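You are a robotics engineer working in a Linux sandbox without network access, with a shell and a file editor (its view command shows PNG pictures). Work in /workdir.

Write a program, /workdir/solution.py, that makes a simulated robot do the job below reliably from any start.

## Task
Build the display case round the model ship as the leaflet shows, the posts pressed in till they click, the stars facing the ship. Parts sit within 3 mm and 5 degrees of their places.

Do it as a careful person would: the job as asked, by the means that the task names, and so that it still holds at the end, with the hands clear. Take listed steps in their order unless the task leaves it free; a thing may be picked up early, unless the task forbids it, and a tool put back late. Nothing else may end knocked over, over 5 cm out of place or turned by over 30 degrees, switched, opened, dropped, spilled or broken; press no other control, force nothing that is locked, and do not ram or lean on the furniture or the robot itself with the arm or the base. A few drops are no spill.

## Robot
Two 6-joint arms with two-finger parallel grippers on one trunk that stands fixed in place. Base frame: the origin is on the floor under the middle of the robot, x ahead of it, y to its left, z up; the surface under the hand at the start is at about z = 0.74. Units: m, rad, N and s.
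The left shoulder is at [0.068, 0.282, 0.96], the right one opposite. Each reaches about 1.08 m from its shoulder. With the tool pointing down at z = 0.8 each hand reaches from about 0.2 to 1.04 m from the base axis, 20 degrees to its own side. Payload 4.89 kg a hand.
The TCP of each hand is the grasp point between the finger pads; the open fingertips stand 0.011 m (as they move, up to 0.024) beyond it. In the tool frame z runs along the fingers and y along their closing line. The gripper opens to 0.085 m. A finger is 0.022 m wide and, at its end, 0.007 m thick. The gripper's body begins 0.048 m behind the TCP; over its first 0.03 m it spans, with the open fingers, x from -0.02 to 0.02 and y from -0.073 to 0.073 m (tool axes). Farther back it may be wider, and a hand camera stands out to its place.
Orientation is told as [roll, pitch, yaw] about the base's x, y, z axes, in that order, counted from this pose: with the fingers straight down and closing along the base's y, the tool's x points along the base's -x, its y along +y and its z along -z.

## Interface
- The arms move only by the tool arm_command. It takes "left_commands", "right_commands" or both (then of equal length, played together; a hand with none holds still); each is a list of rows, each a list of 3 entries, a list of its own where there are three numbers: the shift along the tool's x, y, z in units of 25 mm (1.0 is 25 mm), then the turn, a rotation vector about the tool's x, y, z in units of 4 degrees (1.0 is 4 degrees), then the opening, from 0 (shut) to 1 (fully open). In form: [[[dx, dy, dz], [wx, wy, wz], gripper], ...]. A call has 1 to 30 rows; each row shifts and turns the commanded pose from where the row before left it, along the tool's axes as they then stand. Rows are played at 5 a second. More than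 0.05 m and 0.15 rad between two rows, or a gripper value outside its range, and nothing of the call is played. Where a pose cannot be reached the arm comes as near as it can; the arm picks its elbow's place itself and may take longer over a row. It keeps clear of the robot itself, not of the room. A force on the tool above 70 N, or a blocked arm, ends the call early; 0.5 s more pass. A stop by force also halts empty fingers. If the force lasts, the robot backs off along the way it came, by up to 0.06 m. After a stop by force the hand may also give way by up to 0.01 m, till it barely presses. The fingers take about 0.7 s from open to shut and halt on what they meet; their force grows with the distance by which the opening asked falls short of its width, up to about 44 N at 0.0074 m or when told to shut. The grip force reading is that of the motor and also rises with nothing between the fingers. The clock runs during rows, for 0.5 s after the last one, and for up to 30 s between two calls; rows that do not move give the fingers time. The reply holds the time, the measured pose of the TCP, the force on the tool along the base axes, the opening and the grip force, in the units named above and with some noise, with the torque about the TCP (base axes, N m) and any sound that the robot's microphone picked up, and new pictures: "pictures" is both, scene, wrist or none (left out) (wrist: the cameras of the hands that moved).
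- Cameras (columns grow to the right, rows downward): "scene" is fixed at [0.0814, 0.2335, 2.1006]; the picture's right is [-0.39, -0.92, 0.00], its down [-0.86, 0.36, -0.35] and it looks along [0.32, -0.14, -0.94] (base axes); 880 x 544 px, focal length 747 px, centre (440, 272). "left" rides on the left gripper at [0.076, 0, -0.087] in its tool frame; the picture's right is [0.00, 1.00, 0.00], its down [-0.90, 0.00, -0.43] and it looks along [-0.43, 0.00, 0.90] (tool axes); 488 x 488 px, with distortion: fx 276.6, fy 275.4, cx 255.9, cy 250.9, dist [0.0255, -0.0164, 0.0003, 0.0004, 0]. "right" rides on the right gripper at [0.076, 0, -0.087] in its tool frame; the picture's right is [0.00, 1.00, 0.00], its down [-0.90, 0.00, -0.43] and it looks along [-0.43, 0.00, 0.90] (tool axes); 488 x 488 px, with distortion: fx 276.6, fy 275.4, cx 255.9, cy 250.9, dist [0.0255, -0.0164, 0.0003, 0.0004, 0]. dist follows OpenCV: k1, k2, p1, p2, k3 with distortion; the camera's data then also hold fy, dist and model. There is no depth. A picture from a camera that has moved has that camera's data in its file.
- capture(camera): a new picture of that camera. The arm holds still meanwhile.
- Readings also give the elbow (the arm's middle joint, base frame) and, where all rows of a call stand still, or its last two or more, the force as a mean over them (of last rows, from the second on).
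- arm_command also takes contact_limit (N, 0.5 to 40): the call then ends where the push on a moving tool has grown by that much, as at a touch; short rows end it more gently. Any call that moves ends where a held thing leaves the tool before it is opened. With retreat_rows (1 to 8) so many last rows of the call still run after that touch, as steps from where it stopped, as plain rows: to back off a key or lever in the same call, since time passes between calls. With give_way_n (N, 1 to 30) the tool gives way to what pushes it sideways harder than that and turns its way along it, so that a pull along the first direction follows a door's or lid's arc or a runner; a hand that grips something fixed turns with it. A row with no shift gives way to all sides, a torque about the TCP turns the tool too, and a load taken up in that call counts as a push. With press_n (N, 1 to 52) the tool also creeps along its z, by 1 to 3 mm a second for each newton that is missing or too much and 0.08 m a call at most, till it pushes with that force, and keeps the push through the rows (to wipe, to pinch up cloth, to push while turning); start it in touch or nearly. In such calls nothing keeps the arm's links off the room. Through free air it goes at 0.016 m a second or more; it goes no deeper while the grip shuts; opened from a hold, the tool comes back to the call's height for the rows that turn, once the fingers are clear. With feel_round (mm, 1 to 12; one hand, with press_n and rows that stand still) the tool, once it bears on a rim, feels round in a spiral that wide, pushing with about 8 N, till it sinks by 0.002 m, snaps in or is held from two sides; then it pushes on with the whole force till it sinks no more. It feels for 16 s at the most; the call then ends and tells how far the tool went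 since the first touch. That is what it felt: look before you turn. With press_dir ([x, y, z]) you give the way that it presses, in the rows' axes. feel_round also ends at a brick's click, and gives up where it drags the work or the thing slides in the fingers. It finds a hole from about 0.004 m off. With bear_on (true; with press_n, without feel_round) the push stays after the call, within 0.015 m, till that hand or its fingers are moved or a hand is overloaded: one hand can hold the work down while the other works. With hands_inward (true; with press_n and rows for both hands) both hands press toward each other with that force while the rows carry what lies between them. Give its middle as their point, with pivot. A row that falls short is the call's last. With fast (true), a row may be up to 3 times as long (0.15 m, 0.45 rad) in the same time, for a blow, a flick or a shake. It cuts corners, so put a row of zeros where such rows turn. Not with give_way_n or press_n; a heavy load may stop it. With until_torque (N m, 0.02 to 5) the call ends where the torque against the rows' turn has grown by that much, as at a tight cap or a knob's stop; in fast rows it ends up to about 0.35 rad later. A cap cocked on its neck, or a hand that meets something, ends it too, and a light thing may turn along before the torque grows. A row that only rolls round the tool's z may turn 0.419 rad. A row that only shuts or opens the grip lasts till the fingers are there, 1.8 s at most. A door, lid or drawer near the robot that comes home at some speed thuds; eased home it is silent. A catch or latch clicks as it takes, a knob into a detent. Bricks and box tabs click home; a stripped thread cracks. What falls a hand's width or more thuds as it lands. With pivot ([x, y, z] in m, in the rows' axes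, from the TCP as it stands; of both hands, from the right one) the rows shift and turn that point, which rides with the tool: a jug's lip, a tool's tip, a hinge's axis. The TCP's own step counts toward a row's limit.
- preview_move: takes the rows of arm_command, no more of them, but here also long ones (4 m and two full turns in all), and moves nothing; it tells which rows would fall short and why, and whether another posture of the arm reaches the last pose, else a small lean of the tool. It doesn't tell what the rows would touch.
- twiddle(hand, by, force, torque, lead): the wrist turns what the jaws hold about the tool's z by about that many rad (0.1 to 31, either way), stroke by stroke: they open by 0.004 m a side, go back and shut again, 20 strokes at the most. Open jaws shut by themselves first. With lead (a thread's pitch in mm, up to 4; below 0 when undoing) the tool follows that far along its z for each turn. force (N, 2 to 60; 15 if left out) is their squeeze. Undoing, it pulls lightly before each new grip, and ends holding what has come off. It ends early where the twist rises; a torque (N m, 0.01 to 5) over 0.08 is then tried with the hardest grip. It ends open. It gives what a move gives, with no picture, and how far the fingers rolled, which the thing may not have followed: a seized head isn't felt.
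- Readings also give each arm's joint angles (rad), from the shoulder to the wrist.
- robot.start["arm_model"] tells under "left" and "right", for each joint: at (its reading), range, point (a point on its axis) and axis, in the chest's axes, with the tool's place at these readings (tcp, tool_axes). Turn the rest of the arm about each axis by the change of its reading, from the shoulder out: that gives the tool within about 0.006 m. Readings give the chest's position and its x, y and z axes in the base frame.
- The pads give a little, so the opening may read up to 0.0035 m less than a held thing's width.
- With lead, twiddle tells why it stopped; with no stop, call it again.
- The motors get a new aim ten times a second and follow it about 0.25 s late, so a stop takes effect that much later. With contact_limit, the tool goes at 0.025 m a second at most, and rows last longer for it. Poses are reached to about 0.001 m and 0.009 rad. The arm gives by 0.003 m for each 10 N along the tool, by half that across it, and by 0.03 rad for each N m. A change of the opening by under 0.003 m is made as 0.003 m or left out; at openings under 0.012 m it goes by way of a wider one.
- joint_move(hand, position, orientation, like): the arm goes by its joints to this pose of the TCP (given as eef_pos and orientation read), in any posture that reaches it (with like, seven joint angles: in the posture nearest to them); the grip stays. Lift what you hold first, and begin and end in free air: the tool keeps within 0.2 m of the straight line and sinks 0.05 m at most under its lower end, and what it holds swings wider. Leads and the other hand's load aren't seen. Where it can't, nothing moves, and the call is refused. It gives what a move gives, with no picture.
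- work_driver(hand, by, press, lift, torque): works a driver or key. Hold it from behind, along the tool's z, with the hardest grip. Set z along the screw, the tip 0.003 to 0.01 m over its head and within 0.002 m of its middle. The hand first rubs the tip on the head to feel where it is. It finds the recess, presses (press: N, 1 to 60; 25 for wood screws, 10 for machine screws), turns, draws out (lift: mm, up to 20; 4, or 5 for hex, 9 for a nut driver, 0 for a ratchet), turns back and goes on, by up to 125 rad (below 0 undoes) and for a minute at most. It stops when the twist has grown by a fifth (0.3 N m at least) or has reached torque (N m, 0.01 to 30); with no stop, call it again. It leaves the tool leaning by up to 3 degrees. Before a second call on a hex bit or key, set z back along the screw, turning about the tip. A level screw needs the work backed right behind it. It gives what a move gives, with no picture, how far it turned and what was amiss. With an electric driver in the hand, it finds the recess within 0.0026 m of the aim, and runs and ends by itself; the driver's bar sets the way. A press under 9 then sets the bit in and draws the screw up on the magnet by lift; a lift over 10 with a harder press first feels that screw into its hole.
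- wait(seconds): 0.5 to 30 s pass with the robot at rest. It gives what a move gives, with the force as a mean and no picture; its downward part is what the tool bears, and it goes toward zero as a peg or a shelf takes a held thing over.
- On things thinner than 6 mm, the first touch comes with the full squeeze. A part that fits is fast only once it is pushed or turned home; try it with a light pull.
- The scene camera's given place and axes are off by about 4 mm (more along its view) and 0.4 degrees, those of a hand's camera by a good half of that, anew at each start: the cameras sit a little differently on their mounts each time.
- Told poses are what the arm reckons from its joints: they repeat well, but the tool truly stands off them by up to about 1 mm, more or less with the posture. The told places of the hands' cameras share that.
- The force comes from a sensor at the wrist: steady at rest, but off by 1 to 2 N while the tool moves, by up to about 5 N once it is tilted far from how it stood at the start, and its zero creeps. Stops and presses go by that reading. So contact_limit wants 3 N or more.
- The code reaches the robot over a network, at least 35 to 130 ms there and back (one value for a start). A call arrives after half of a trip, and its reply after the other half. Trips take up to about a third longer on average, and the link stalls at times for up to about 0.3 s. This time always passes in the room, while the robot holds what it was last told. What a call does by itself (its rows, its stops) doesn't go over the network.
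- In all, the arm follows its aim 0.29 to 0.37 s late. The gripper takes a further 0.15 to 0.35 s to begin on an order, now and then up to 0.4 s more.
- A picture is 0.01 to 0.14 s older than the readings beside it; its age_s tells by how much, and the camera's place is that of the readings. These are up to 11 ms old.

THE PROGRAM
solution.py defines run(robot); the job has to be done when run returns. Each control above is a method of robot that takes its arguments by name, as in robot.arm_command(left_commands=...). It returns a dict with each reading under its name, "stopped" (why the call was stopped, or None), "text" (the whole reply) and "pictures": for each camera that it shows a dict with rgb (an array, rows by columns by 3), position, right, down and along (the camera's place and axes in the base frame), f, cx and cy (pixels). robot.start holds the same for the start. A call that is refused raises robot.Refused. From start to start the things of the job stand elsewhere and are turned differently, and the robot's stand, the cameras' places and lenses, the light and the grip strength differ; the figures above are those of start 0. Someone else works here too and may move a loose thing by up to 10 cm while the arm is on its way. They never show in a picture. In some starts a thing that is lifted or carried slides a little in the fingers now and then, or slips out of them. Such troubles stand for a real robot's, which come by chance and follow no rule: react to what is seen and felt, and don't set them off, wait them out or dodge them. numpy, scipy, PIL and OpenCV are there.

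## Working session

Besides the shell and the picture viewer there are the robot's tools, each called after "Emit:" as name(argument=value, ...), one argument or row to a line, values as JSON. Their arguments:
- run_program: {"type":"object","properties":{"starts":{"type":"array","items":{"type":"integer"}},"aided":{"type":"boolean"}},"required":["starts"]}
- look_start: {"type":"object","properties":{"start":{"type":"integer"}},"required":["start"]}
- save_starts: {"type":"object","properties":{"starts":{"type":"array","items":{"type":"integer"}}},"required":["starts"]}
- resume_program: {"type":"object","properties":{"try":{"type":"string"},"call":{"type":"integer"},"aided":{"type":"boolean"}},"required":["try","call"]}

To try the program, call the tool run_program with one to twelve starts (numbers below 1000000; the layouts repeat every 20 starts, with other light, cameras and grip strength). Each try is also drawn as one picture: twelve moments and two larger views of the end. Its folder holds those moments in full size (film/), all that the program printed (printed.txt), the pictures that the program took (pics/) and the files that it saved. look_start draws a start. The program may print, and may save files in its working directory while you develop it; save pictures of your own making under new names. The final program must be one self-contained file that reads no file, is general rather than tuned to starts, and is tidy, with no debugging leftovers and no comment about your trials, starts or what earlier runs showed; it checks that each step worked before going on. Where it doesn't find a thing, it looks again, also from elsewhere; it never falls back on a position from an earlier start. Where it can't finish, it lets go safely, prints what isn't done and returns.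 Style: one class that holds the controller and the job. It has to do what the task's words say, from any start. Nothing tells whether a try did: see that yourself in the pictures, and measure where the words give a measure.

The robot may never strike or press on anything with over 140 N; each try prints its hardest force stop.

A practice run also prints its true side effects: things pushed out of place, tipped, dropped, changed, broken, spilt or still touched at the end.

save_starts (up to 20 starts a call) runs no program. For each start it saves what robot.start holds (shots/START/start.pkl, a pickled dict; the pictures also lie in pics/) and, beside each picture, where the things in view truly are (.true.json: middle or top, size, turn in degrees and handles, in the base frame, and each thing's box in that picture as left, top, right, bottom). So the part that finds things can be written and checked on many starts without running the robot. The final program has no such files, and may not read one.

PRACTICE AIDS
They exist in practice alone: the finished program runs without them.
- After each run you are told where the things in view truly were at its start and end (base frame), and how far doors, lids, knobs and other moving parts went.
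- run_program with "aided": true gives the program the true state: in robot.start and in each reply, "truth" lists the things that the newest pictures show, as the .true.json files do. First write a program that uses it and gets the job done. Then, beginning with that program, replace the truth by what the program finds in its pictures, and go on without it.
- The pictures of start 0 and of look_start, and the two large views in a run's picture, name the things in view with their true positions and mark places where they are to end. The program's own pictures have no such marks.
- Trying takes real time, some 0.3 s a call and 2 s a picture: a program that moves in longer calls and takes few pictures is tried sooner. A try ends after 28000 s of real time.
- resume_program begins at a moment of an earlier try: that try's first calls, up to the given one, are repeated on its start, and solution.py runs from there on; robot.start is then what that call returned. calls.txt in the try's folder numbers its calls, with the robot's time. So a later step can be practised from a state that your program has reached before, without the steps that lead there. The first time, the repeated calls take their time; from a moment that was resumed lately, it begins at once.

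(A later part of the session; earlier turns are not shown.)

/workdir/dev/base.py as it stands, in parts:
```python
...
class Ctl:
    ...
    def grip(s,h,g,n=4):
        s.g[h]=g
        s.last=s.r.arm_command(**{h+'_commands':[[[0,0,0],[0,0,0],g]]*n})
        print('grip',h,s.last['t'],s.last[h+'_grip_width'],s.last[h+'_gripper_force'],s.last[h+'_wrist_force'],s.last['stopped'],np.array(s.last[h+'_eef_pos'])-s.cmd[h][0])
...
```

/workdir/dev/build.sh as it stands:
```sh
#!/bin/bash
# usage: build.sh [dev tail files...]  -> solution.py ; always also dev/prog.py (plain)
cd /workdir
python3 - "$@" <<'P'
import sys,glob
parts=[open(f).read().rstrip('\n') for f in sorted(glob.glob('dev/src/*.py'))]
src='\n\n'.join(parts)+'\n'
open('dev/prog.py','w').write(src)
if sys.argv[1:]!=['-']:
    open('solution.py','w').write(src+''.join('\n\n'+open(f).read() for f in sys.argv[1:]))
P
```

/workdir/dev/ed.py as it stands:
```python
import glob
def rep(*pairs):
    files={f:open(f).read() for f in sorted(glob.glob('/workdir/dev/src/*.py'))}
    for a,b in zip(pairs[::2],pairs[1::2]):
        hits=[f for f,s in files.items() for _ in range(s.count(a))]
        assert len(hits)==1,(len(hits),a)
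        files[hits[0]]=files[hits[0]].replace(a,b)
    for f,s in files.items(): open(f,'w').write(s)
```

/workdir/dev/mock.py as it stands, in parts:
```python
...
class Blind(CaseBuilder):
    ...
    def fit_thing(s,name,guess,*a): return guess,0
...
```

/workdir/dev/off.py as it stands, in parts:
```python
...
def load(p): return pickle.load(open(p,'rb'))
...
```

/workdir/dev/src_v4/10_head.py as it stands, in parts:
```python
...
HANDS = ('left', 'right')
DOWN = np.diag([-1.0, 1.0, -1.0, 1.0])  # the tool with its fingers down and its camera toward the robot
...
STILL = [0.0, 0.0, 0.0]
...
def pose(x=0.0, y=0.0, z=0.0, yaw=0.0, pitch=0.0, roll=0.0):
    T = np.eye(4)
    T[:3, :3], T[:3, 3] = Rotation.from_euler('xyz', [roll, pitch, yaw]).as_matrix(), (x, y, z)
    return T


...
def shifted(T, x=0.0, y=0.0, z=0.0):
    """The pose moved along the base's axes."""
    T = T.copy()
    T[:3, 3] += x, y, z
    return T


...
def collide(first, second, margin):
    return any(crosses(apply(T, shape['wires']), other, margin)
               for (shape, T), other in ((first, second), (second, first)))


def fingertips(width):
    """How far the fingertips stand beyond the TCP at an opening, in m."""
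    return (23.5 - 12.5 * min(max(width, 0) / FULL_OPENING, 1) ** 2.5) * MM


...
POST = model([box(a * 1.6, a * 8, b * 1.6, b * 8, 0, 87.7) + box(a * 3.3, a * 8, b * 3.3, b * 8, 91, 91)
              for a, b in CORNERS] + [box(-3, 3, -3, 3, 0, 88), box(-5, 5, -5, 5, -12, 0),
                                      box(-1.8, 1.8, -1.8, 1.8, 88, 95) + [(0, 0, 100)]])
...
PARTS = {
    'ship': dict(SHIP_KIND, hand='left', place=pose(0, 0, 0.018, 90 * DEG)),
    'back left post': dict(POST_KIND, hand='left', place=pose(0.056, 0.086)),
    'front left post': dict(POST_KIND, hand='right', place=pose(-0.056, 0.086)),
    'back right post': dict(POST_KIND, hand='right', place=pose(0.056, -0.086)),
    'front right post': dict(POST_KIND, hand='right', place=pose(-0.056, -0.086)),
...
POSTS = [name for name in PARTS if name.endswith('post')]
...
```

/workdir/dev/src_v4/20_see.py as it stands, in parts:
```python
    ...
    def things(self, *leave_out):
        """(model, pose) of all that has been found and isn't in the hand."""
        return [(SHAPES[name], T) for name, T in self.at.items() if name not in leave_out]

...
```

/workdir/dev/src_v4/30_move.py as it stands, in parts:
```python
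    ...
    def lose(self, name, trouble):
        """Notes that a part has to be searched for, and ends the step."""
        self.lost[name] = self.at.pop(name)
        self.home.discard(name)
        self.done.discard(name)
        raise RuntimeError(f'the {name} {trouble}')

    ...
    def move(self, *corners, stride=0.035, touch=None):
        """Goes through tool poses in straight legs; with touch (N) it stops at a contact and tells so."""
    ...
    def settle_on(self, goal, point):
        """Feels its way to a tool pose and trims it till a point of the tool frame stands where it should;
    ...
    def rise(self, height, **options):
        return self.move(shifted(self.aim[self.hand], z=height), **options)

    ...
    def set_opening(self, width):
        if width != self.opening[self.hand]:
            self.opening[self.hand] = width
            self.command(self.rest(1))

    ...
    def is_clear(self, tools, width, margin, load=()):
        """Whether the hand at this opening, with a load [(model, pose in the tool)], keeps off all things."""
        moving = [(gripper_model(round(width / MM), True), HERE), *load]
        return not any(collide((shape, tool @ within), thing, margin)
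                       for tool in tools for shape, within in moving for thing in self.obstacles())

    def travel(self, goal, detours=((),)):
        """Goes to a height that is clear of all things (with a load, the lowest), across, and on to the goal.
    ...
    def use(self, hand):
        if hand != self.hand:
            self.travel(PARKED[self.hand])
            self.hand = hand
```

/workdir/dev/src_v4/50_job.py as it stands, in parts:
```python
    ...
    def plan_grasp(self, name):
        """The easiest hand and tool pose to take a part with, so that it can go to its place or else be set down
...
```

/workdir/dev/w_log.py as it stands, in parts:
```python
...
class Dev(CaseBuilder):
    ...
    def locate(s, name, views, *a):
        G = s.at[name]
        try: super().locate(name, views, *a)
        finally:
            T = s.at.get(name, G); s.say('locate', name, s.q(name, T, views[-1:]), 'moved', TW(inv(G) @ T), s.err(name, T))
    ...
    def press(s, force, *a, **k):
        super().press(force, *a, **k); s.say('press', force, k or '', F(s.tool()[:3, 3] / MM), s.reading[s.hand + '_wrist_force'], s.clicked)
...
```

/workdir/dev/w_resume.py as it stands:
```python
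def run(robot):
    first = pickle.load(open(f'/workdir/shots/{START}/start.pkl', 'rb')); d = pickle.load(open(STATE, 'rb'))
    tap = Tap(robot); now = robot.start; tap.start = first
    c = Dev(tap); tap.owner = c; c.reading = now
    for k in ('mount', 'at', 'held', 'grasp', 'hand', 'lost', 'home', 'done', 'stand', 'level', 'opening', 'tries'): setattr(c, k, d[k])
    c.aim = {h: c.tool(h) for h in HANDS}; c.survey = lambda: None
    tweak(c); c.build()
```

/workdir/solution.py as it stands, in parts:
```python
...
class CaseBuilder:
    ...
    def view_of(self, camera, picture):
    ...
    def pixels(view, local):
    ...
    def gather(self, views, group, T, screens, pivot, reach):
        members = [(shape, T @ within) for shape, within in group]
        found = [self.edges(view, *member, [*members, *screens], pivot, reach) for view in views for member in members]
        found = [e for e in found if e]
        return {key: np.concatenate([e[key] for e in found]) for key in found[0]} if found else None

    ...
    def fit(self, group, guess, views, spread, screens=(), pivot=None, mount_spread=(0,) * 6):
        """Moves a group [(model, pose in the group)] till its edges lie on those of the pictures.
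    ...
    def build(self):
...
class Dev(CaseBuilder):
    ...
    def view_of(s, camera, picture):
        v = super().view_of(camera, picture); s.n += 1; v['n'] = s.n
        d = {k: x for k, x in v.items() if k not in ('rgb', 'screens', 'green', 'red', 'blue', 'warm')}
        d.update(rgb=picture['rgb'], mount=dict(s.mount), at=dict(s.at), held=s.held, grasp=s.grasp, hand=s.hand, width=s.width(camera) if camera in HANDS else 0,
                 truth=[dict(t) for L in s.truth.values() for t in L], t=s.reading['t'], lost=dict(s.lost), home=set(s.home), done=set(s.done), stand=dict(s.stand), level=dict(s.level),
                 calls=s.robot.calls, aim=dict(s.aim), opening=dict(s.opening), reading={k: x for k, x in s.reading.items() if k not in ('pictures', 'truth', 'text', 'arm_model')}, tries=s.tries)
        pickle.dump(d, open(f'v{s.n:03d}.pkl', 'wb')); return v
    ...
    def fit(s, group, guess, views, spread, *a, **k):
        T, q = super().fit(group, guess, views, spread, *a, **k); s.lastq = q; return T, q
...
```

```bash
cd /workdir/dev; python3 - <<'E'
from ed import rep
rep('''                return HANDS[side], tools[turn, hold]
        self.lose(name, 'lies where no hand can take it')

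    def fetch(self, name):
        part, views = PARTS[name], self.sightings.pop(name, [])
        self.fumbles += 1
        for look in part['looks']:
            hand, tool = self.plan_grasp(name)
            self.use(hand)
            self.set_opening(part['opening'])
            self.travel(tool @ pose(*look))
            views.append(self.look())
            self.locate(name, views, part['loose'])
        hand, tool = self.plan_grasp(name)
        self.use(hand)
        self.set_opening(part['opening'])
        self.travel(tool @ pose(z=-0.05))
        if (self.settle_on(tool @ pose(z=-0.045), STILL)
                or self.move(self.aim[hand] @ pose(z=0.045), stride=0.005, touch=5)):
''','''                return HANDS[side], tools[turn, hold]
        return None, None

    def draw_aside(self, name):
        """Sets the shut fingertips on a lying post and draws it away from what it lies against."""
        middle = self.at[name] @ pose(z=0.045)
        along = (np.arctan2(middle[1, 2], middle[0, 2]) + np.pi / 2) % np.pi - np.pi / 2
        over = pose(*middle[:3, 3], along) @ pose(z=0.012 + fingertips(0)) @ DOWN
        for side in (1, -1):
            tool, way = over @ pose(y=0.004 * side), 0.03 * side * over[:3, 1]
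            drawn = POST, shifted(self.at[name], *way / 2 + [0, 0, 0.003])
            if self.is_clear([tool], 0, 0) and not any(collide(drawn, thing, 0) for thing in self.things(name)):
                self.set_opening(0.0)
                self.travel(shifted(tool, z=0.02))
                self.rise(-0.03, stride=0.003, touch=3)
                self.press(4, rows=2)
                self.move(shifted(self.aim[self.hand], *way), stride=0.003, touch=8)
                self.rise(0.04, stride=0.01)
                return

    def approach(self, name, back):
        """Brings the best hand to a pose back from its grip on a part, and gives that grip's tool pose."""
        hand, tool = self.plan_grasp(name)
        if hand is None:
            if name in POSTS:
                self.draw_aside(name)
            self.lose(name, 'lay where no hand could take it')
        self.use(hand)
        self.set_opening(PARTS[name]['opening'])
        self.travel(tool @ pose(*back))
        return tool

    def fetch(self, name):
        """Looks at a part, grips it and lifts it."""
        part, views = PARTS[name], self.sightings.pop(name, [])
        self.fumbles += 1
        for look in part['looks']:
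            self.approach(name, look)
            views.append(self.look())
            self.locate(name, views, part['loose'])
        tool = self.approach(name, (0, 0, -0.05))
        if (self.settle_on(tool @ pose(z=-0.045), STILL)
                or self.move(self.aim[self.hand] @ pose(z=0.045), stride=0.005, touch=5)):
''',
'''        for a better grip. After repeated fumbles other grips get their chance."""''',
'''        for a better grip; None and None if there are none. After repeated fumbles other grips get their chance."""''')
E
cat > w_r1.py <<'E'
START, STATE = 143, '/workdir/runs/023_start143/v033.pkl'
def tweak(c):
    u = c.undone; c.undone = lambda: u() if 'front left post' in u() else []
    c.lost['front left post'] = c.at.pop('front left post')
E
./build.sh dev/w_log.py dev/w_resume.py dev/w_r1.py; python3 -c "
import pickle;print(pickle.load(open('/workdir/runs/023_start143/v033.pkl','rb'))['calls'])"; grep -m1 -B1 "no hand" ../runs/019_start149/log.txt; grep -m1 "FOUND front left" ../runs/019_start149/log.txt
```

```text
117
 315.8 c148 v45 == fetch front left post
 315.8 c148 v45 !! the front left post lies where no hand can take it
 315.8 c148 v45 FOUND front left post q 0.89 4 views, on board [-86.9 -92.9 7.8 -70.1 -68.7 -69.5] err [0.1 0.4 -0.6] yaw -20.5 tilt 90.1/90
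```

Emit:
save_starts(
  starts=[143,149],
)

```text
shots/143: start.pkl, pics/000_scene.true.json, pics/000_right.true.json, pics/000_left.true.json
shots/149: start.pkl, pics/000_scene.true.json, pics/000_right.true.json, pics/000_left.true.json
```

Emit:
resume_program(
  try="023_start143",
  call=117,
  aided=true,
)

```text
start 143: the program ran to its end; ended at 1334 s after 411 calls; force stops 0; side effects: none; picture: runs/026_start143/film.png
truly, at the start (base frame, m): model ship middle [0.631, 0.439, 0.761], turned 156.0 degrees; short clear panel middle [0.553, 0.225, 0.794], turned -90.0 degrees; short clear panel middle [0.603, 0.225, 0.794], turned -90.0 degrees; long clear panel middle [0.653, 0.225, 0.794], turned -90.0 degrees; starry panel middle [0.703, 0.225, 0.794], turned -90.0 degrees; clear cover middle [0.678, -0.25, 0.772], turned -90.0 degrees; corner post middle [0.528, -0.165, 0.808], turned -90.0 degrees; corner post middle [0.528, -0.225, 0.808], turned -90.0 degrees; corner post middle [0.528, -0.285, 0.808], turned -90.0 degrees; corner post middle [0.528, -0.345, 0.808], turned -90.0 degrees; black plinth middle [0.623, 0.0, 0.774], turned -90.0 degrees; project board middle [0.628, 0.0, 0.756], turned -90.0 degrees
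truly, at the end (base frame, m): model ship middle [0.623, -0.008, 0.806], turned -91.0 degrees; short clear panel middle [0.553, 0.225, 0.794], turned -90.0 degrees; short clear panel middle [0.603, 0.225, 0.794], turned -90.0 degrees; long clear panel middle [0.653, 0.225, 0.794], turned -90.0 degrees; starry panel middle [0.703, 0.225, 0.794], turned -90.0 degrees; clear cover middle [0.678, -0.25, 0.772], turned -90.0 degrees; corner post middle [0.679, 0.086, 0.817], turned -90.0 degrees; corner post middle [0.567, 0.086, 0.817], turned 180.0 degrees; corner post middle [0.528, -0.285, 0.808], turned -90.0 degrees; corner post middle [0.528, -0.345, 0.808], turned -90.0 degrees
313 s: the front left post lay where no hand could take it
387 s: the front left post lay where no hand could take it
466 s: the front left post lay where no hand could take it
544 s: the front left post lay where no hand could take it
623 s: the front left post lay where no hand could take it
702 s: the front left post lay where no hand could take it
778 s: the front left post lay where no hand could take it
854 s: the front left post lay where no hand could take it
937 s: the front left post lay where no hand could take it
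1046 s: the front left post lay where no hand could take it
1129 s: the front left post lay where no hand could take it
1208 s: the front left post lay where no hand could take it
The display case is built.
```

```bash
cd /workdir/dev; grep -v "== fetch" ../runs/026_start143/log.txt | sed -E 's/\(\[0.679, 0.08., 0.817\], -90.0, 0\), //; s/, \(\[0.528, -0.285.*//' | cut -c1-170 | head -60; sed -n 136,150p ../runs/026_start143/calls.txt
```

```text
 292.1 c20 v10 FOUND front left post q 0.89 4 views, on board [-85.2 -104.9 8.3 -0.6 -127.4 -126.5] err [-0.3 0.7 -0.1] yaw 5.0 tilt 90.4/90
 308.2 c24 v10 press 4 {'rows': 2} [539.2 -59.9 785.7] [-1.9, 0.2, 5.2] False
 313.0 c26 v10 !! the front left post lay where no hand could take it
 313.0 c26 v10 LOST front left post [([0.543, -0.062, 0.757], -96.0, 90)
 366.4 c47 v20 FOUND front left post q 0.85 4 views, on board [-84.8 -104.9 8.0 -68.6 -70.8 -70.7] err [0.3 0.6 -0.3] yaw -1.2 tilt 90.2/90
 382.6 c51 v20 press 4 {'rows': 2} [539.6 -61.0 786.0] [-2.5, -0.7, 6.6] False
 387.2 c53 v20 !! the front left post lay where no hand could take it
 392.7 c55 v20 LOST front left post [([0.538, -0.062, 0.757], -56.0, 90)
 444.3 c76 v30 FOUND front left post q 0.91 4 views, on board [-89.7 -104.6 7.6 -69.1 -69.7 -70.2] err [0.5 1.0 -0.5] yaw -31.8 tilt 90.0/90
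 461.1 c80 v30 press 4 {'rows': 2} [534.8 -60.1 786.0] [-1.4, -0.5, 3.9] False
 465.7 c82 v30 !! the front left post lay where no hand could take it
 471.2 c84 v30 LOST front left post [([0.541, -0.062, 0.757], -150.0, 90)
 522.5 c105 v40 FOUND front left post q 0.85 4 views, on board [-87.8 -104.6 8.0 -2.8 -127.0 -126.4] err [-0.4 1.0 -0.3] yaw -30.7 tilt 90.3/90
 539.1 c109 v40 press 4 {'rows': 2} [537.1 -59.5 785.8] [-1.6, 0.7, 5.4] False
 543.8 c111 v40 !! the front left post lay where no hand could take it
 549.3 c113 v40 LOST front left post [([0.542, -0.062, 0.757], -162.0, 90)
 600.6 c134 v50 FOUND front left post q 0.84 4 views, on board [-86.4 -105.0 8.2 -90.4 1.5 0.6] err [-0.0 0.6 -0.2] yaw -18.7 tilt 90.4/90
 618.2 c138 v50 press 4 {'rows': 2} [537.9 -60.2 786.0] [-2.2, 0.5, 6.7] False
 622.7 c140 v50 !! the front left post lay where no hand could take it
 628.2 c142 v50 LOST front left post [([0.542, -0.062, 0.757], -125.0, 90)
 679.9 c163 v60 FOUND front left post q 0.75 4 views, on board [-85.4 -105.5 7.9 -8.1 123.1 122.8] err [0.9 0.1 -0.2] yaw 34.5 tilt 90.1/90
 697.0 c167 v60 press 4 {'rows': 2} [539.6 -60.7 786.1] [-1.3, 0.4, 3.4] False
 701.5 c169 v60 !! the front left post lay where no hand could take it
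 707.1 c171 v60 LOST front left post [([0.54, -0.062, 0.757], -151.0, 90)
 758.2 c192 v70 FOUND front left post q 0.88 4 views, on board [-88.0 -105.2 7.5 -69.6 68.2 67.9] err [0.3 0.4 -0.5] yaw -23.5 tilt 89.8/90
 773.8 c196 v70 press 4 {'rows': 2} [535.9 -60.9 786.0] [-1.8, 0.3, 4.6] False
 778.3 c198 v70 !! the front left post lay where no hand could take it
 783.9 c200 v70 LOST front left post [([0.542, -0.062, 0.757], -126.0, 90)
 834.5 c221 v80 FOUND front left post q 0.67 4 views, on board [-86.1 -105.6 15.3 -0.9 132.7 120.6] err [-0.1 -0.2 3.0] yaw 35.9 tilt 95.5/90
 849.9 c225 v80 press 4 {'rows': 2} [538.0 -61.2 786.1] [-1.0, -0.2, 5.3] False
 854.5 c227 v80 !! the front left post lay where no hand could take it
 860.0 c229 v80 LOST front left post [([0.541, -0.062, 0.757], -150.0, 90)
 910.8 c250 v90 FOUND front left post q 0.89 4 views, on board [-86.4 -105.2 7.7 -68.6 -70.4 -69.5] err [0.1 0.4 -0.6] yaw -40.4 tilt 90.2/90
 932.5 c255 v90 press 4 {'rows': 2} [537.0 -60.1 785.8] [-1.8, 0.6, 5.3] False
 937.0 c257 v90 !! the front left post lay where no hand could take it
 942.5 c259 v90 LOST front left post [([0.541, -0.062, 0.757], -54.0, 90)
1025.7 c292 v106 FOUND front left post q 0.90 4 views, on board [-87.0 -105.5 7.9 -68.1 70.6 70.1] err [0.3 0.0 -0.1] yaw -41.1 tilt 89.9/90
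1041.0 c296 v106 press 4 {'rows': 2} [536.7 -61.0 786.0] [-1.4, 0.2, 5.0] False
1045.6 c298 v106 !! the front left post lay where no hand could take it
1051.1 c300 v106 LOST front left post [([0.541, -0.062, 0.757], -55.0, 90)
1102.8 c321 v116 FOUND front left post q 0.87 4 views, on board [-86.3 -105.2 8.2 -69.2 -69.2 -68.2] err [0.1 0.4 -0.0] yaw -21.7 tilt 90.2/90
1124.8 c326 v116 press 4 {'rows': 2} [537.3 -60.2 786.0] [-0.6, 0.5, 3.3] False
1129.3 c328 v116 !! the front left post lay where no hand could take it
1134.8 c330 v116 LOST front left post [([0.542, -0.062, 0.757], -133.0, 90)
1186.4 c351 v126 FOUND front left post q 0.78 4 views, on board [-85.1 -105.7 8.3 -65.2 -76.3 -76.2] err [1.1 -0.1 -0.1] yaw 40.3 tilt 90.4/90
1203.4 c355 v126 press 4 {'rows': 2} [539.6 -60.7 786.0] [-1.4, 0.2, 4.9] False
1208.1 c357 v126 !! the front left post lay where no hand could take it
1213.6 c359 v126 LOST front left post [([0.513, -0.062, 0.757], -154.0, 90)
1266.0 c380 v136 FOUND front left post q 0.90 4 views, on board [-115.1 -105.4 8.0 -1.0 -127.5 -126.8] err [0.1 0.2 -0.4] yaw -26.4 tilt 90.3/90
1280.5 c383 v137 locate front left post q 0.78 moved [0.3 -0.1 0.0 -0.1 -0.4 0.0] err [0.1 0.2 -0.4] yaw -29.9 tilt 90.0/90
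1289.0 c388 v137 fetched front left post w [15.9] F 41.5 right lean [-30.2 0.6] yaw 90 hold [-21.6 -0.0 86.9] err [0.1 0.1 -0.2] yaw 15.1 tilt 89.8/90
1297.2 c390 v138 in hand q 0.84 right lean [-0.4 -59.3] yaw -0 slid [-0.2 -0.0 -0.6 -0.0 0.1 -0.0] err [-0.0 0.0 -0.1] yaw 0.8 tilt 0.5/1
1297.2 c390 v138 plinth q 0.93 moved [0.5 0.4 -0.0 0.0 0.0 0.1]
1303.0 c393 v138 lowered False [-0.0 0.1 1.1 -0.2 0.4 -0.0] F [3.5, -0.6, 6.2]
1304.4 c394 v138 press 8  [546.3 86.2 858.6] [3.4, -0.8, 8.1] False
1304.4 c394 v138 let go [-0.0 0.1 1.0 -0.2 0.2 -0.0]
1318.3 c403 v138 press 8  [567.8 85.5 886.8] [0.1, -0.2, 8.5] False
1319.7 c404 v138 press 14  [568.0 86.0 886.7] [-0.3, -0.4, 13.9] False
1321.2 c405 v138 press 20  [567.6 85.6 886.6] [-1.2, -0.7, 19.6] False
1322.7 c406 v138   heard snap None tcp [567.2 85.3 885.3]
136 291.0 s arm_command
137 292.1 s arm_command
138 302.7 s arm_command
139 304.4 s arm_command
140 307.2 s arm_command
141 308.2 s arm_command
142 311.1 s arm_command
143 313.0 s arm_command
144 317.7 s arm_command
145 319.6 s arm_command
146 320.6 s arm_command
147 322.6 s arm_command
148 323.6 s arm_command
149 325.8 s arm_command
150 326.8 s arm_command
```

```bash
cd /workdir/dev; python3 - <<'E'
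from ed import rep
rep('''        along = (np.arctan2(middle[1, 2], middle[0, 2]) + np.pi / 2) % np.pi - np.pi / 2
        over = pose(*middle[:3, 3], along) @ pose(z=0.012 + fingertips(0)) @ DOWN
        for side in (1, -1):
            tool, way = over @ pose(y=0.004 * side), 0.03 * side * over[:3, 1]
''','''        across = np.arctan2(middle[1, 2], middle[0, 2]) % np.pi - np.pi / 2
        over = pose(*middle[:3, 3], across) @ pose(z=0.012 + fingertips(0)) @ DOWN
        for side in (1, -1):
            tool, way = over @ pose(0.005 * side), 0.03 * side * over[:3, 0]
''')
E
cat > w_r1.py <<'E'
START, STATE = 143, '/workdir/runs/023_start143/v033.pkl'
ATTEMPTS = 5
def tweak(c):
    u = c.undone; c.undone = lambda: u() if 'front left post' in u() else []
    c.lost['front left post'] = c.at.pop('front left post')
E
./build.sh dev/w_log.py dev/w_resume.py dev/w_r1.py
```

```text
(no output)
```

Emit:
resume_program(
  try="023_start143",
  call=117,
  aided=true,
)

```text
start 143: the program ran to its end; ended at 434 s after 78 calls; force stops 0; side effects: none; picture: runs/027_start143/film.png
truly, at the start (base frame, m): model ship middle [0.631, 0.439, 0.761], turned 156.0 degrees; short clear panel middle [0.553, 0.225, 0.794], turned -90.0 degrees; short clear panel middle [0.603, 0.225, 0.794], turned -90.0 degrees; long clear panel middle [0.653, 0.225, 0.794], turned -90.0 degrees; starry panel middle [0.703, 0.225, 0.794], turned -90.0 degrees; clear cover middle [0.678, -0.25, 0.772], turned -90.0 degrees; corner post middle [0.528, -0.165, 0.808], turned -90.0 degrees; corner post middle [0.528, -0.225, 0.808], turned -90.0 degrees; corner post middle [0.528, -0.285, 0.808], turned -90.0 degrees; corner post middle [0.528, -0.345, 0.808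], turned -90.0 degrees; black plinth middle [0.623, 0.0, 0.774], turned -90.0 degrees; project board middle [0.628, 0.0, 0.756], turned -90.0 degrees
truly, at the end (base frame, m): model ship middle [0.623, -0.009, 0.806], turned -91.0 degrees; short clear panel middle [0.553, 0.225, 0.794], turned -90.0 degrees; short clear panel middle [0.603, 0.225, 0.794], turned -90.0 degrees; long clear panel middle [0.653, 0.225, 0.794], turned -90.0 degrees; starry panel middle [0.703, 0.225, 0.794], turned -90.0 degrees; clear cover middle [0.678, -0.25, 0.772], turned -90.0 degrees; corner post middle [0.68, 0.085, 0.817], turned -90.0 degrees; corner post middle [0.568, 0.086, 0.817], turned 180.0 degrees; corner post middle [0.528, -0.285, 0.808], turned -90.0 degrees; corner post middle [0.528, -0.345, 0.808], turned -90.0 degrees
315 s: the front left post lay where no hand could take it
The display case is built.
```

```bash
cd /workdir/dev; sed -i "s/^START.*/START, STATE = 149, '\/workdir\/runs\/019_start149\/v045.pkl'/" w_r1.py; ./build.sh dev/w_log.py dev/w_resume.py dev/w_r1.py; tail -6 ../solution.py
```

```text
START, STATE = 149, '/workdir/runs/019_start149/v045.pkl'
ATTEMPTS = 5
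def tweak(c):
    u = c.undone; c.undone = lambda: u() if 'front left post' in u() else []
    c.lost['front left post'] = c.at.pop('front left post')
```

Emit:
resume_program(
  try="019_start149",
  call=148,
  aided=true,
)

```text
start 149: the program ran to its end; ended at 548 s after 86 calls; force stops 0; side effects: none; picture: runs/028_start149/film.png
truly, at the start (base frame, m): model ship middle [0.698, 0.379, 0.764], turned -13.0 degrees; short clear panel middle [0.703, 0.225, 0.794], turned -90.0 degrees; short clear panel middle [0.753, 0.225, 0.794], turned -90.0 degrees; long clear panel middle [0.803, 0.225, 0.794], turned -90.0 degrees; starry panel middle [0.853, 0.225, 0.794], turned -90.0 degrees; clear cover middle [0.828, -0.25, 0.772], turned -90.0 degrees; corner post middle [0.678, -0.165, 0.808], turned -90.0 degrees; corner post middle [0.678, -0.225, 0.808], turned -90.0 degrees; corner post middle [0.678, -0.285, 0.808], turned -90.0 degrees; corner post middle [0.678, -0.345, 0.808], turned -90.0 degrees; black plinth middle [0.773, 0.0, 0.774], turned -90.0 degrees; project board middle [0.778, 0.0, 0.756], turned -90.0 degrees
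truly, at the end (base frame, m): model ship middle [0.774, -0.011, 0.806], turned -89.0 degrees; short clear panel middle [0.703, 0.225, 0.794], turned -90.0 degrees; short clear panel middle [0.753, 0.225, 0.794], turned -90.0 degrees; long clear panel middle [0.803, 0.225, 0.794], turned -90.0 degrees; starry panel middle [0.853, 0.225, 0.794], turned -90.0 degrees; clear cover middle [0.828, -0.25, 0.772], turned -90.0 degrees; corner post middle [0.829, 0.084, 0.817], turned -89.0 degrees; corner post middle [0.717, 0.083, 0.817], turned -89.0 degrees; corner post middle [0.678, -0.285, 0.808], turned -90.0 degrees; corner post middle [0.678, -0.345, 0.808], turned -90.0 degrees
392 s: the front left post lay where no hand could take it
487 s: the front left post did not go in
The display case is built.
```

```bash
cd /workdir/dev; ./build.sh; cp -r src src_v5; wc -l ../solution.py; awk 'length>120' ../solution.py; python3 - <<'E'
import ast,re,collections
s=open('/workdir/solution.py').read(); t=ast.parse(s)
names=collections.Counter(re.findall(r'[A-Za-z_]\w*',s))
defs=[n.name for n in ast.walk(t) if isinstance(n,(ast.FunctionDef,ast.ClassDef))]+[x.id for n in t.body if isinstance(n,ast.Assign) for g in n.targets for x in ast.walk(g) if isinstance(x,ast.Name)]+[a.asname or a.name for n in t.body if isinstance(n,(ast.Import,ast.ImportFrom)) for a in n.names]
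print('used once:',[d for d in defs if names[d]<2])
for f in ast.walk(t):
    if isinstance(f,ast.FunctionDef):
        st={n.id for n in ast.walk(f) if isinstance(n,ast.Name) and isinstance(n.ctx,ast.Store)}|{a.arg for a in f.args.args}
        ld={n.id for n in ast.walk(f) if isinstance(n,ast.Name) and isinstance(n.ctx,ast.Load)}
        if st-ld-{'_','self'}: print('unused in',f.name,st-ld)
print('no docstring:',[(f.name,f.end_lineno-f.lineno) for f in ast.walk(t) if isinstance(f,ast.FunctionDef) and not ast.get_docstring(f) and f.end_lineno-f.lineno>3])
print(re.findall(r'open\(|pickle|truth|aided|sleep',s))
E
sed -n '/def plan_grasp/,/def holding_at/p' ../solution.py; sed -n '/def persist/,$p' ../solution.py
```

```text
1285 ../solution.py
used once: ['__init__']
unused in locate {'support'}
no docstring: [('panel_kind', 9), ('__init__', 20), ('told_camera', 4), ('view_of', 9), ('pixels', 8), ('gather', 4), ('build', 6), ('merit', 4)]
[]
    def plan_grasp(self, name):
        """The easiest hand and tool pose to take a part with, so that it can go to its place or else be set down
        for a better grip; None and None if there are none. After repeated fumbles other grips get their chance."""
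        part, ways = PARTS[name], self.targets(name)
        costs, holds = part['holds']
        tools = (self.at[name] @ part['turns'])[:, None] @ holds
        onward = [effort(targets[:, None] @ holds).min(0) + (0, 40, 150)[min(k, 2)] for k, targets in enumerate(ways)]
        costs = costs + effort(tools) + np.array(onward)[:, None]
        costs = np.add.outer([30.0 * (hand != part['hand']) for hand in HANDS], costs)
        costs += np.random.default_rng(self.fumbles).uniform(0, 10 * max(self.fumbles - 2, 0), costs.shape)
        spare = 0.03 / self.fumbles
        can_take = functools.cache(lambda side, k: self.serves(HANDS[side], name, tools[k], part['looks'], spare))
        for side, way, turn, hold in np.argwhere(costs < 300)[np.argsort(costs[costs < 300])]:
            if (can_take(side, (turn, hold))
                    and self.plan_placing(HANDS[side], name, ways[way], holds[hold], 0.012) is not None):
                self.at[name] = self.at[name] @ part['turns'][turn]
                return HANDS[side], tools[turn, hold]
        return None, None

    def draw_aside(self, name):
        """Sets the shut fingertips on a lying post and draws it away from what it lies against."""
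        middle = self.at[name] @ pose(z=0.045)
        across = np.arctan2(middle[1, 2], middle[0, 2]) % np.pi - np.pi / 2
        over = pose(*middle[:3, 3], across) @ pose(z=0.012 + fingertips(0)) @ DOWN
        for side in (1, -1):
            tool, way = over @ pose(0.005 * side), 0.03 * side * over[:3, 0]
            drawn = POST, shifted(self.at[name], *way / 2 + [0, 0, 0.003])
            if self.is_clear([tool], 0, 0) and not any(collide(drawn, thing, 0) for thing in self.things(name)):
                self.set_opening(0.0)
                self.travel(shifted(tool, z=0.02))
                self.rise(-0.03, stride=0.003, touch=3)
                self.press(4, rows=2)
                self.move(shifted(self.aim[self.hand], *way), stride=0.003, touch=8)
                self.rise(0.04, stride=0.01)
                return

    def approach(self, name, back):
        """Brings the best hand to a pose back from its grip on a part, and gives that grip's tool pose."""
        hand, tool = self.plan_grasp(name)
        if hand is None:
            if name in POSTS:
                self.draw_aside(name)
            self.lose(name, 'lay where no hand could take it')
        self.use(hand)
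        self.set_opening(PARTS[name]['opening'])
        self.travel(tool @ pose(*back))
        return tool

    def fetch(self, name):
        """Looks at a part, grips it and lifts it."""
        part, views = PARTS[name], self.sightings.pop(name, [])
        self.fumbles += 1
        for look in part['looks']:
            self.approach(name, look)
            views.append(self.look())
            self.locate(name, views, part['loose'])
        tool = self.approach(name, (0, 0, -0.05))
        if (self.settle_on(tool @ pose(z=-0.045), STILL)
                or self.move(self.aim[self.hand] @ pose(z=0.045), stride=0.005, touch=5)):
            self.draw_back(0.04)
            self.lose(name, 'could not be reached for something in the way')
        self.set_opening(0.0)
        if not 0.6 < self.width() / part['width'] < 1.6:
            self.set_opening(part['opening'])
            self.draw_back(0.05)
            self.lose(name, 'was not between the fingers')
        grasp = inv(tool) @ self.at.pop(name)
        if name == 'ship':  # the pads turn it square to them
            grasp = step(np.r_[STILL, np.cross(grasp[:3, 1], [0, np.sign(grasp[1, 1]), 0])]) @ grasp
            grasp[1, 3] = 0
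        self.grasp = step(twist_of(inv(self.tool()) @ tool) * [1, 0, 1, 0, 1, 0]) @ grasp
        self.held, self.fumbles, self.tries = name, 0, 0
        self.home.discard(name)
        self.rise(0.02, stride=0.008)

    def holding_at(self, T, height):
    def persist(self, action):
        """Tries a step till it works; tells whether it did."""
        stuck = False
        for _ in range(ATTEMPTS):
            before = self.tool()
            try:
                if stuck:
                    self.unwind()
                action()
                return True
            except (RuntimeError, ValueError, self.robot.Refused) as trouble:
                print(f"{self.reading['t']:.0f} s: {trouble}")
                stuck = norm((self.tool() - before)[:3, 3]) < 0.01
        return False

    def build(self):
        going = self.persist(self.survey)
        while going and self.undone():
            going = self.persist(self.install_next)
        self.persist(lambda: self.held and self.set_down())
        self.persist(lambda: self.travel(PARKED[self.hand]))
        print('Not done: ' + ', '.join(self.undone()) if self.undone() else 'The display case is built.')


def run(robot):
    CaseBuilder(robot).build()
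```

```bash
cd /workdir/dev; python3 - <<'E'
from ed import rep
rep('''        T, support = max((self.fit_thing(name, guess, views, loose) for guess in guesses), key=lambda fit: fit[1])
''','''        T = max((self.fit_thing(name, guess, views, loose) for guess in guesses), key=lambda fit: fit[1])[0]
''',
'''    def build(self):
''','''    def build(self):
        """Does the whole job; however far it gets, it puts down what it holds, parks the hand and reports."""
''',
'''    def view_of(self, camera, picture):
''','''    def view_of(self, camera, picture):
        """A picture with its camera's data, its colour maps and the fingers that hide a part of it."""
''',
'''    def pixels(view, local):
''','''    def pixels(view, local):
        """Where points of the camera's frame appear in the picture."""
''',
'''    def gather(self, views, group, T, screens, pivot, reach):
''','''    def gather(self, views, group, T, screens, pivot, reach):
        """The visible edge pieces of a whole group in several views."""
''',
'''def panel_kind(half, clear=True):
''','''def panel_kind(half, clear=True):
    """What is known of a panel of this half length, in mm."""
''')
E
./build.sh; awk 'length>120' ../solution.py; OMP_NUM_THREADS=1 python3 mock.py 0 | cut -c1-120; md5sum ../solution.py; grep -n "#" ../solution.py | cut -c1-170
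```

```text
0 [0.514 0.368] ('take l [0 0] 3', 'put l [0 0] 90', 'take l [0 0] -0', 'put l [0 0] -0', 'take r [0 0] 0', 'put r [0 0]
2 [0.521 0.019] ('take l [0 0] -21', 'put l [0 0] 90', 'take l [0 0] -0', 'put l [0 0] -0', 'take r [0 0] 0', 'put r [0 
4 [0.826 0.412] ('take l [0 0] -78', 'put l [0 0] 90')  1 rows 132 ik 0.0001 1.2s
6 [0.636 0.307] ('take l [0 0] -28', 'put l [0 0] 90')  1 rows 123 ik 0.0000 0.8s
8 [0.68  0.422] ('take l [0 0] 69', 'put l [0 0] -90')  1 rows 132 ik 0.0000 0.9s
10 [0.718 0.362] ('take l [0 0] -19', 'put l [0 0] 90')  1 rows 119 ik 0.0001 0.9s
12 [0.962 0.467] ('take l [11 -9] -3', 'put l [-8  0] -90')  1 rows 138 ik 0.0001 6.7s
14 [0.448 0.233] ('take l [0 0] -61', 'put l [0 0] 90')  1 rows 125 ik 0.0001 0.7s
16 [0.753 0.396] ('take l [0 0] 9', 'put l [0 0] 90')  1 rows 122 ik 0.0001 1.2s
18 [0.728 0.384] ('take l [0 0] -20', 'put l [0 0] -90')  1 rows 119 ik 0.0001 0.8s
bcfba352271b407cb331d37f7b3d4de5  ../solution.py
22:DOWN = np.diag([-1.0, 1.0, -1.0, 1.0])  # the tool with its fingers down and its camera toward the robot
26:TABLE = 0.74  # rough height; the hands measure it
27:HALF_WIDTH = 0.6  # the table stands in a corner: the arms stay within its width
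30:GIVE = 0.53 * MM  # how far the arm's aim sinks under the tool for each newton of push
35:# ----- Poses -----
113:# ----- Models -----
207:# ----- The things of the job; x points to the back of the table, y to the left -----
213:FORECOURT = pose(-0.21, 0.02, -0.009, 90 * DEG)  # the table in front of the board
214:ROUND_THE_RACKS = [[], [(-0.2, 0.39, 0)], [(0, 0.45, 0), (-0.2, 0.39, 0)]]  # low ways to the forecourt
235:# Coloured spots (colour, weight, place in mm) that a thing is first searched by; the best score is 1.
241:PLANET = np.array([[-1.5, -45, 60]]) * MM  # on the starry side of the starry panel
260:# What is known of each kind of part:
261:#   body: half the size of the box that it is searched by when it has fallen, in mm
262:#   turns: the turns that leave it the same
263:#   rests: poses in which it can lie on the table and be taken up again
264:#   holds, width, opening: the ways to grip it, its width there, the opening to come with
265:#   looks: where it is looked at from, as shifts of the grip along the tool's axes
266:#   loose, slide: how far it may be off where it waits, and in the fingers (mm and degrees, as for fit)
267:#   play: how far it can slide down before it leaves the fingers
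268:#   depth, slack: how deep it goes into its place, and how far over that it may stop and still have gone in
269:#   top, gap: a point on its top for the fingertips to push on, and their opening for that
270:#   forces: the pushes, in N, that are tried in turn to get it home
303:# The parts in the leaflet's order, with the hand that takes each and its place on the plinth.
321:ELBOW_ROOM = 0.21  # how far the working arm stays from the parked hand
323:OVERHEAD = TABLE + 0.21  # a height of the tool that clears all things on the board
326:CLOSE_STATIONS = [(0, 0, -100), (0, 0, -35), (0, 0, 35), (0, 0, 100)]  # x, y and yaw of the tool about a place
327:# A fit begins with random trials at these scales and ends with least squares on edges within these widths (pixels).
338:        self.level = dict.fromkeys(HANDS, 0.0)  # added to each arm's told height, so that both agree at the plinth
343:        self.hand = 'left'  # the hand at work; the other one is parked
344:        self.held = None  # name of the part in that hand
345:        self.grasp = None  # that part's pose in the tool frame
346:        self.at = {}  # poses of the things found, but for the held one
347:        self.lost = {}  # last poses of the things that have to be searched for
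348:        self.sightings = {}  # close views of the parts that were found again
349:        self.stand = {}  # where each part can be set down, in the board's frame
350:        self.home = set()  # the parts that were heard or felt to go home
351:        self.done = set()  # those that were also seen in their places
352:        self.fumbles = 0  # how often in a row a part could not be taken
353:        self.tries = 0  # how often the held part has been brought to its place
357:    # ----- Pictures and model fitting -----
521:    # ----- Arms -----
657:        start = self.aim[self.hand] = blend(self.aim[self.hand], self.tool(), 0.5)  # keeps the aim from drifting
692:    # ----- Finding things by colour -----
751:    # ----- Finding a fallen part by its straight edges -----
811:        features = run[:, :, None] * np.c_[0.05 * run, moment][:, None]  # the same for all pieces of one line
872:    # ----- Looking about -----
1024:    # ----- The job -----
1123:        if name == 'ship':  # the pads turn it square to them
```

```bash
cd /workdir && md5sum solution.py && wc -l solution.py && ls runs | tail -5
```

```text
bcfba352271b407cb331d37f7b3d4de5  solution.py
1290 solution.py
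024_start230
024_start231
026_start143
027_start143
028_start149
```

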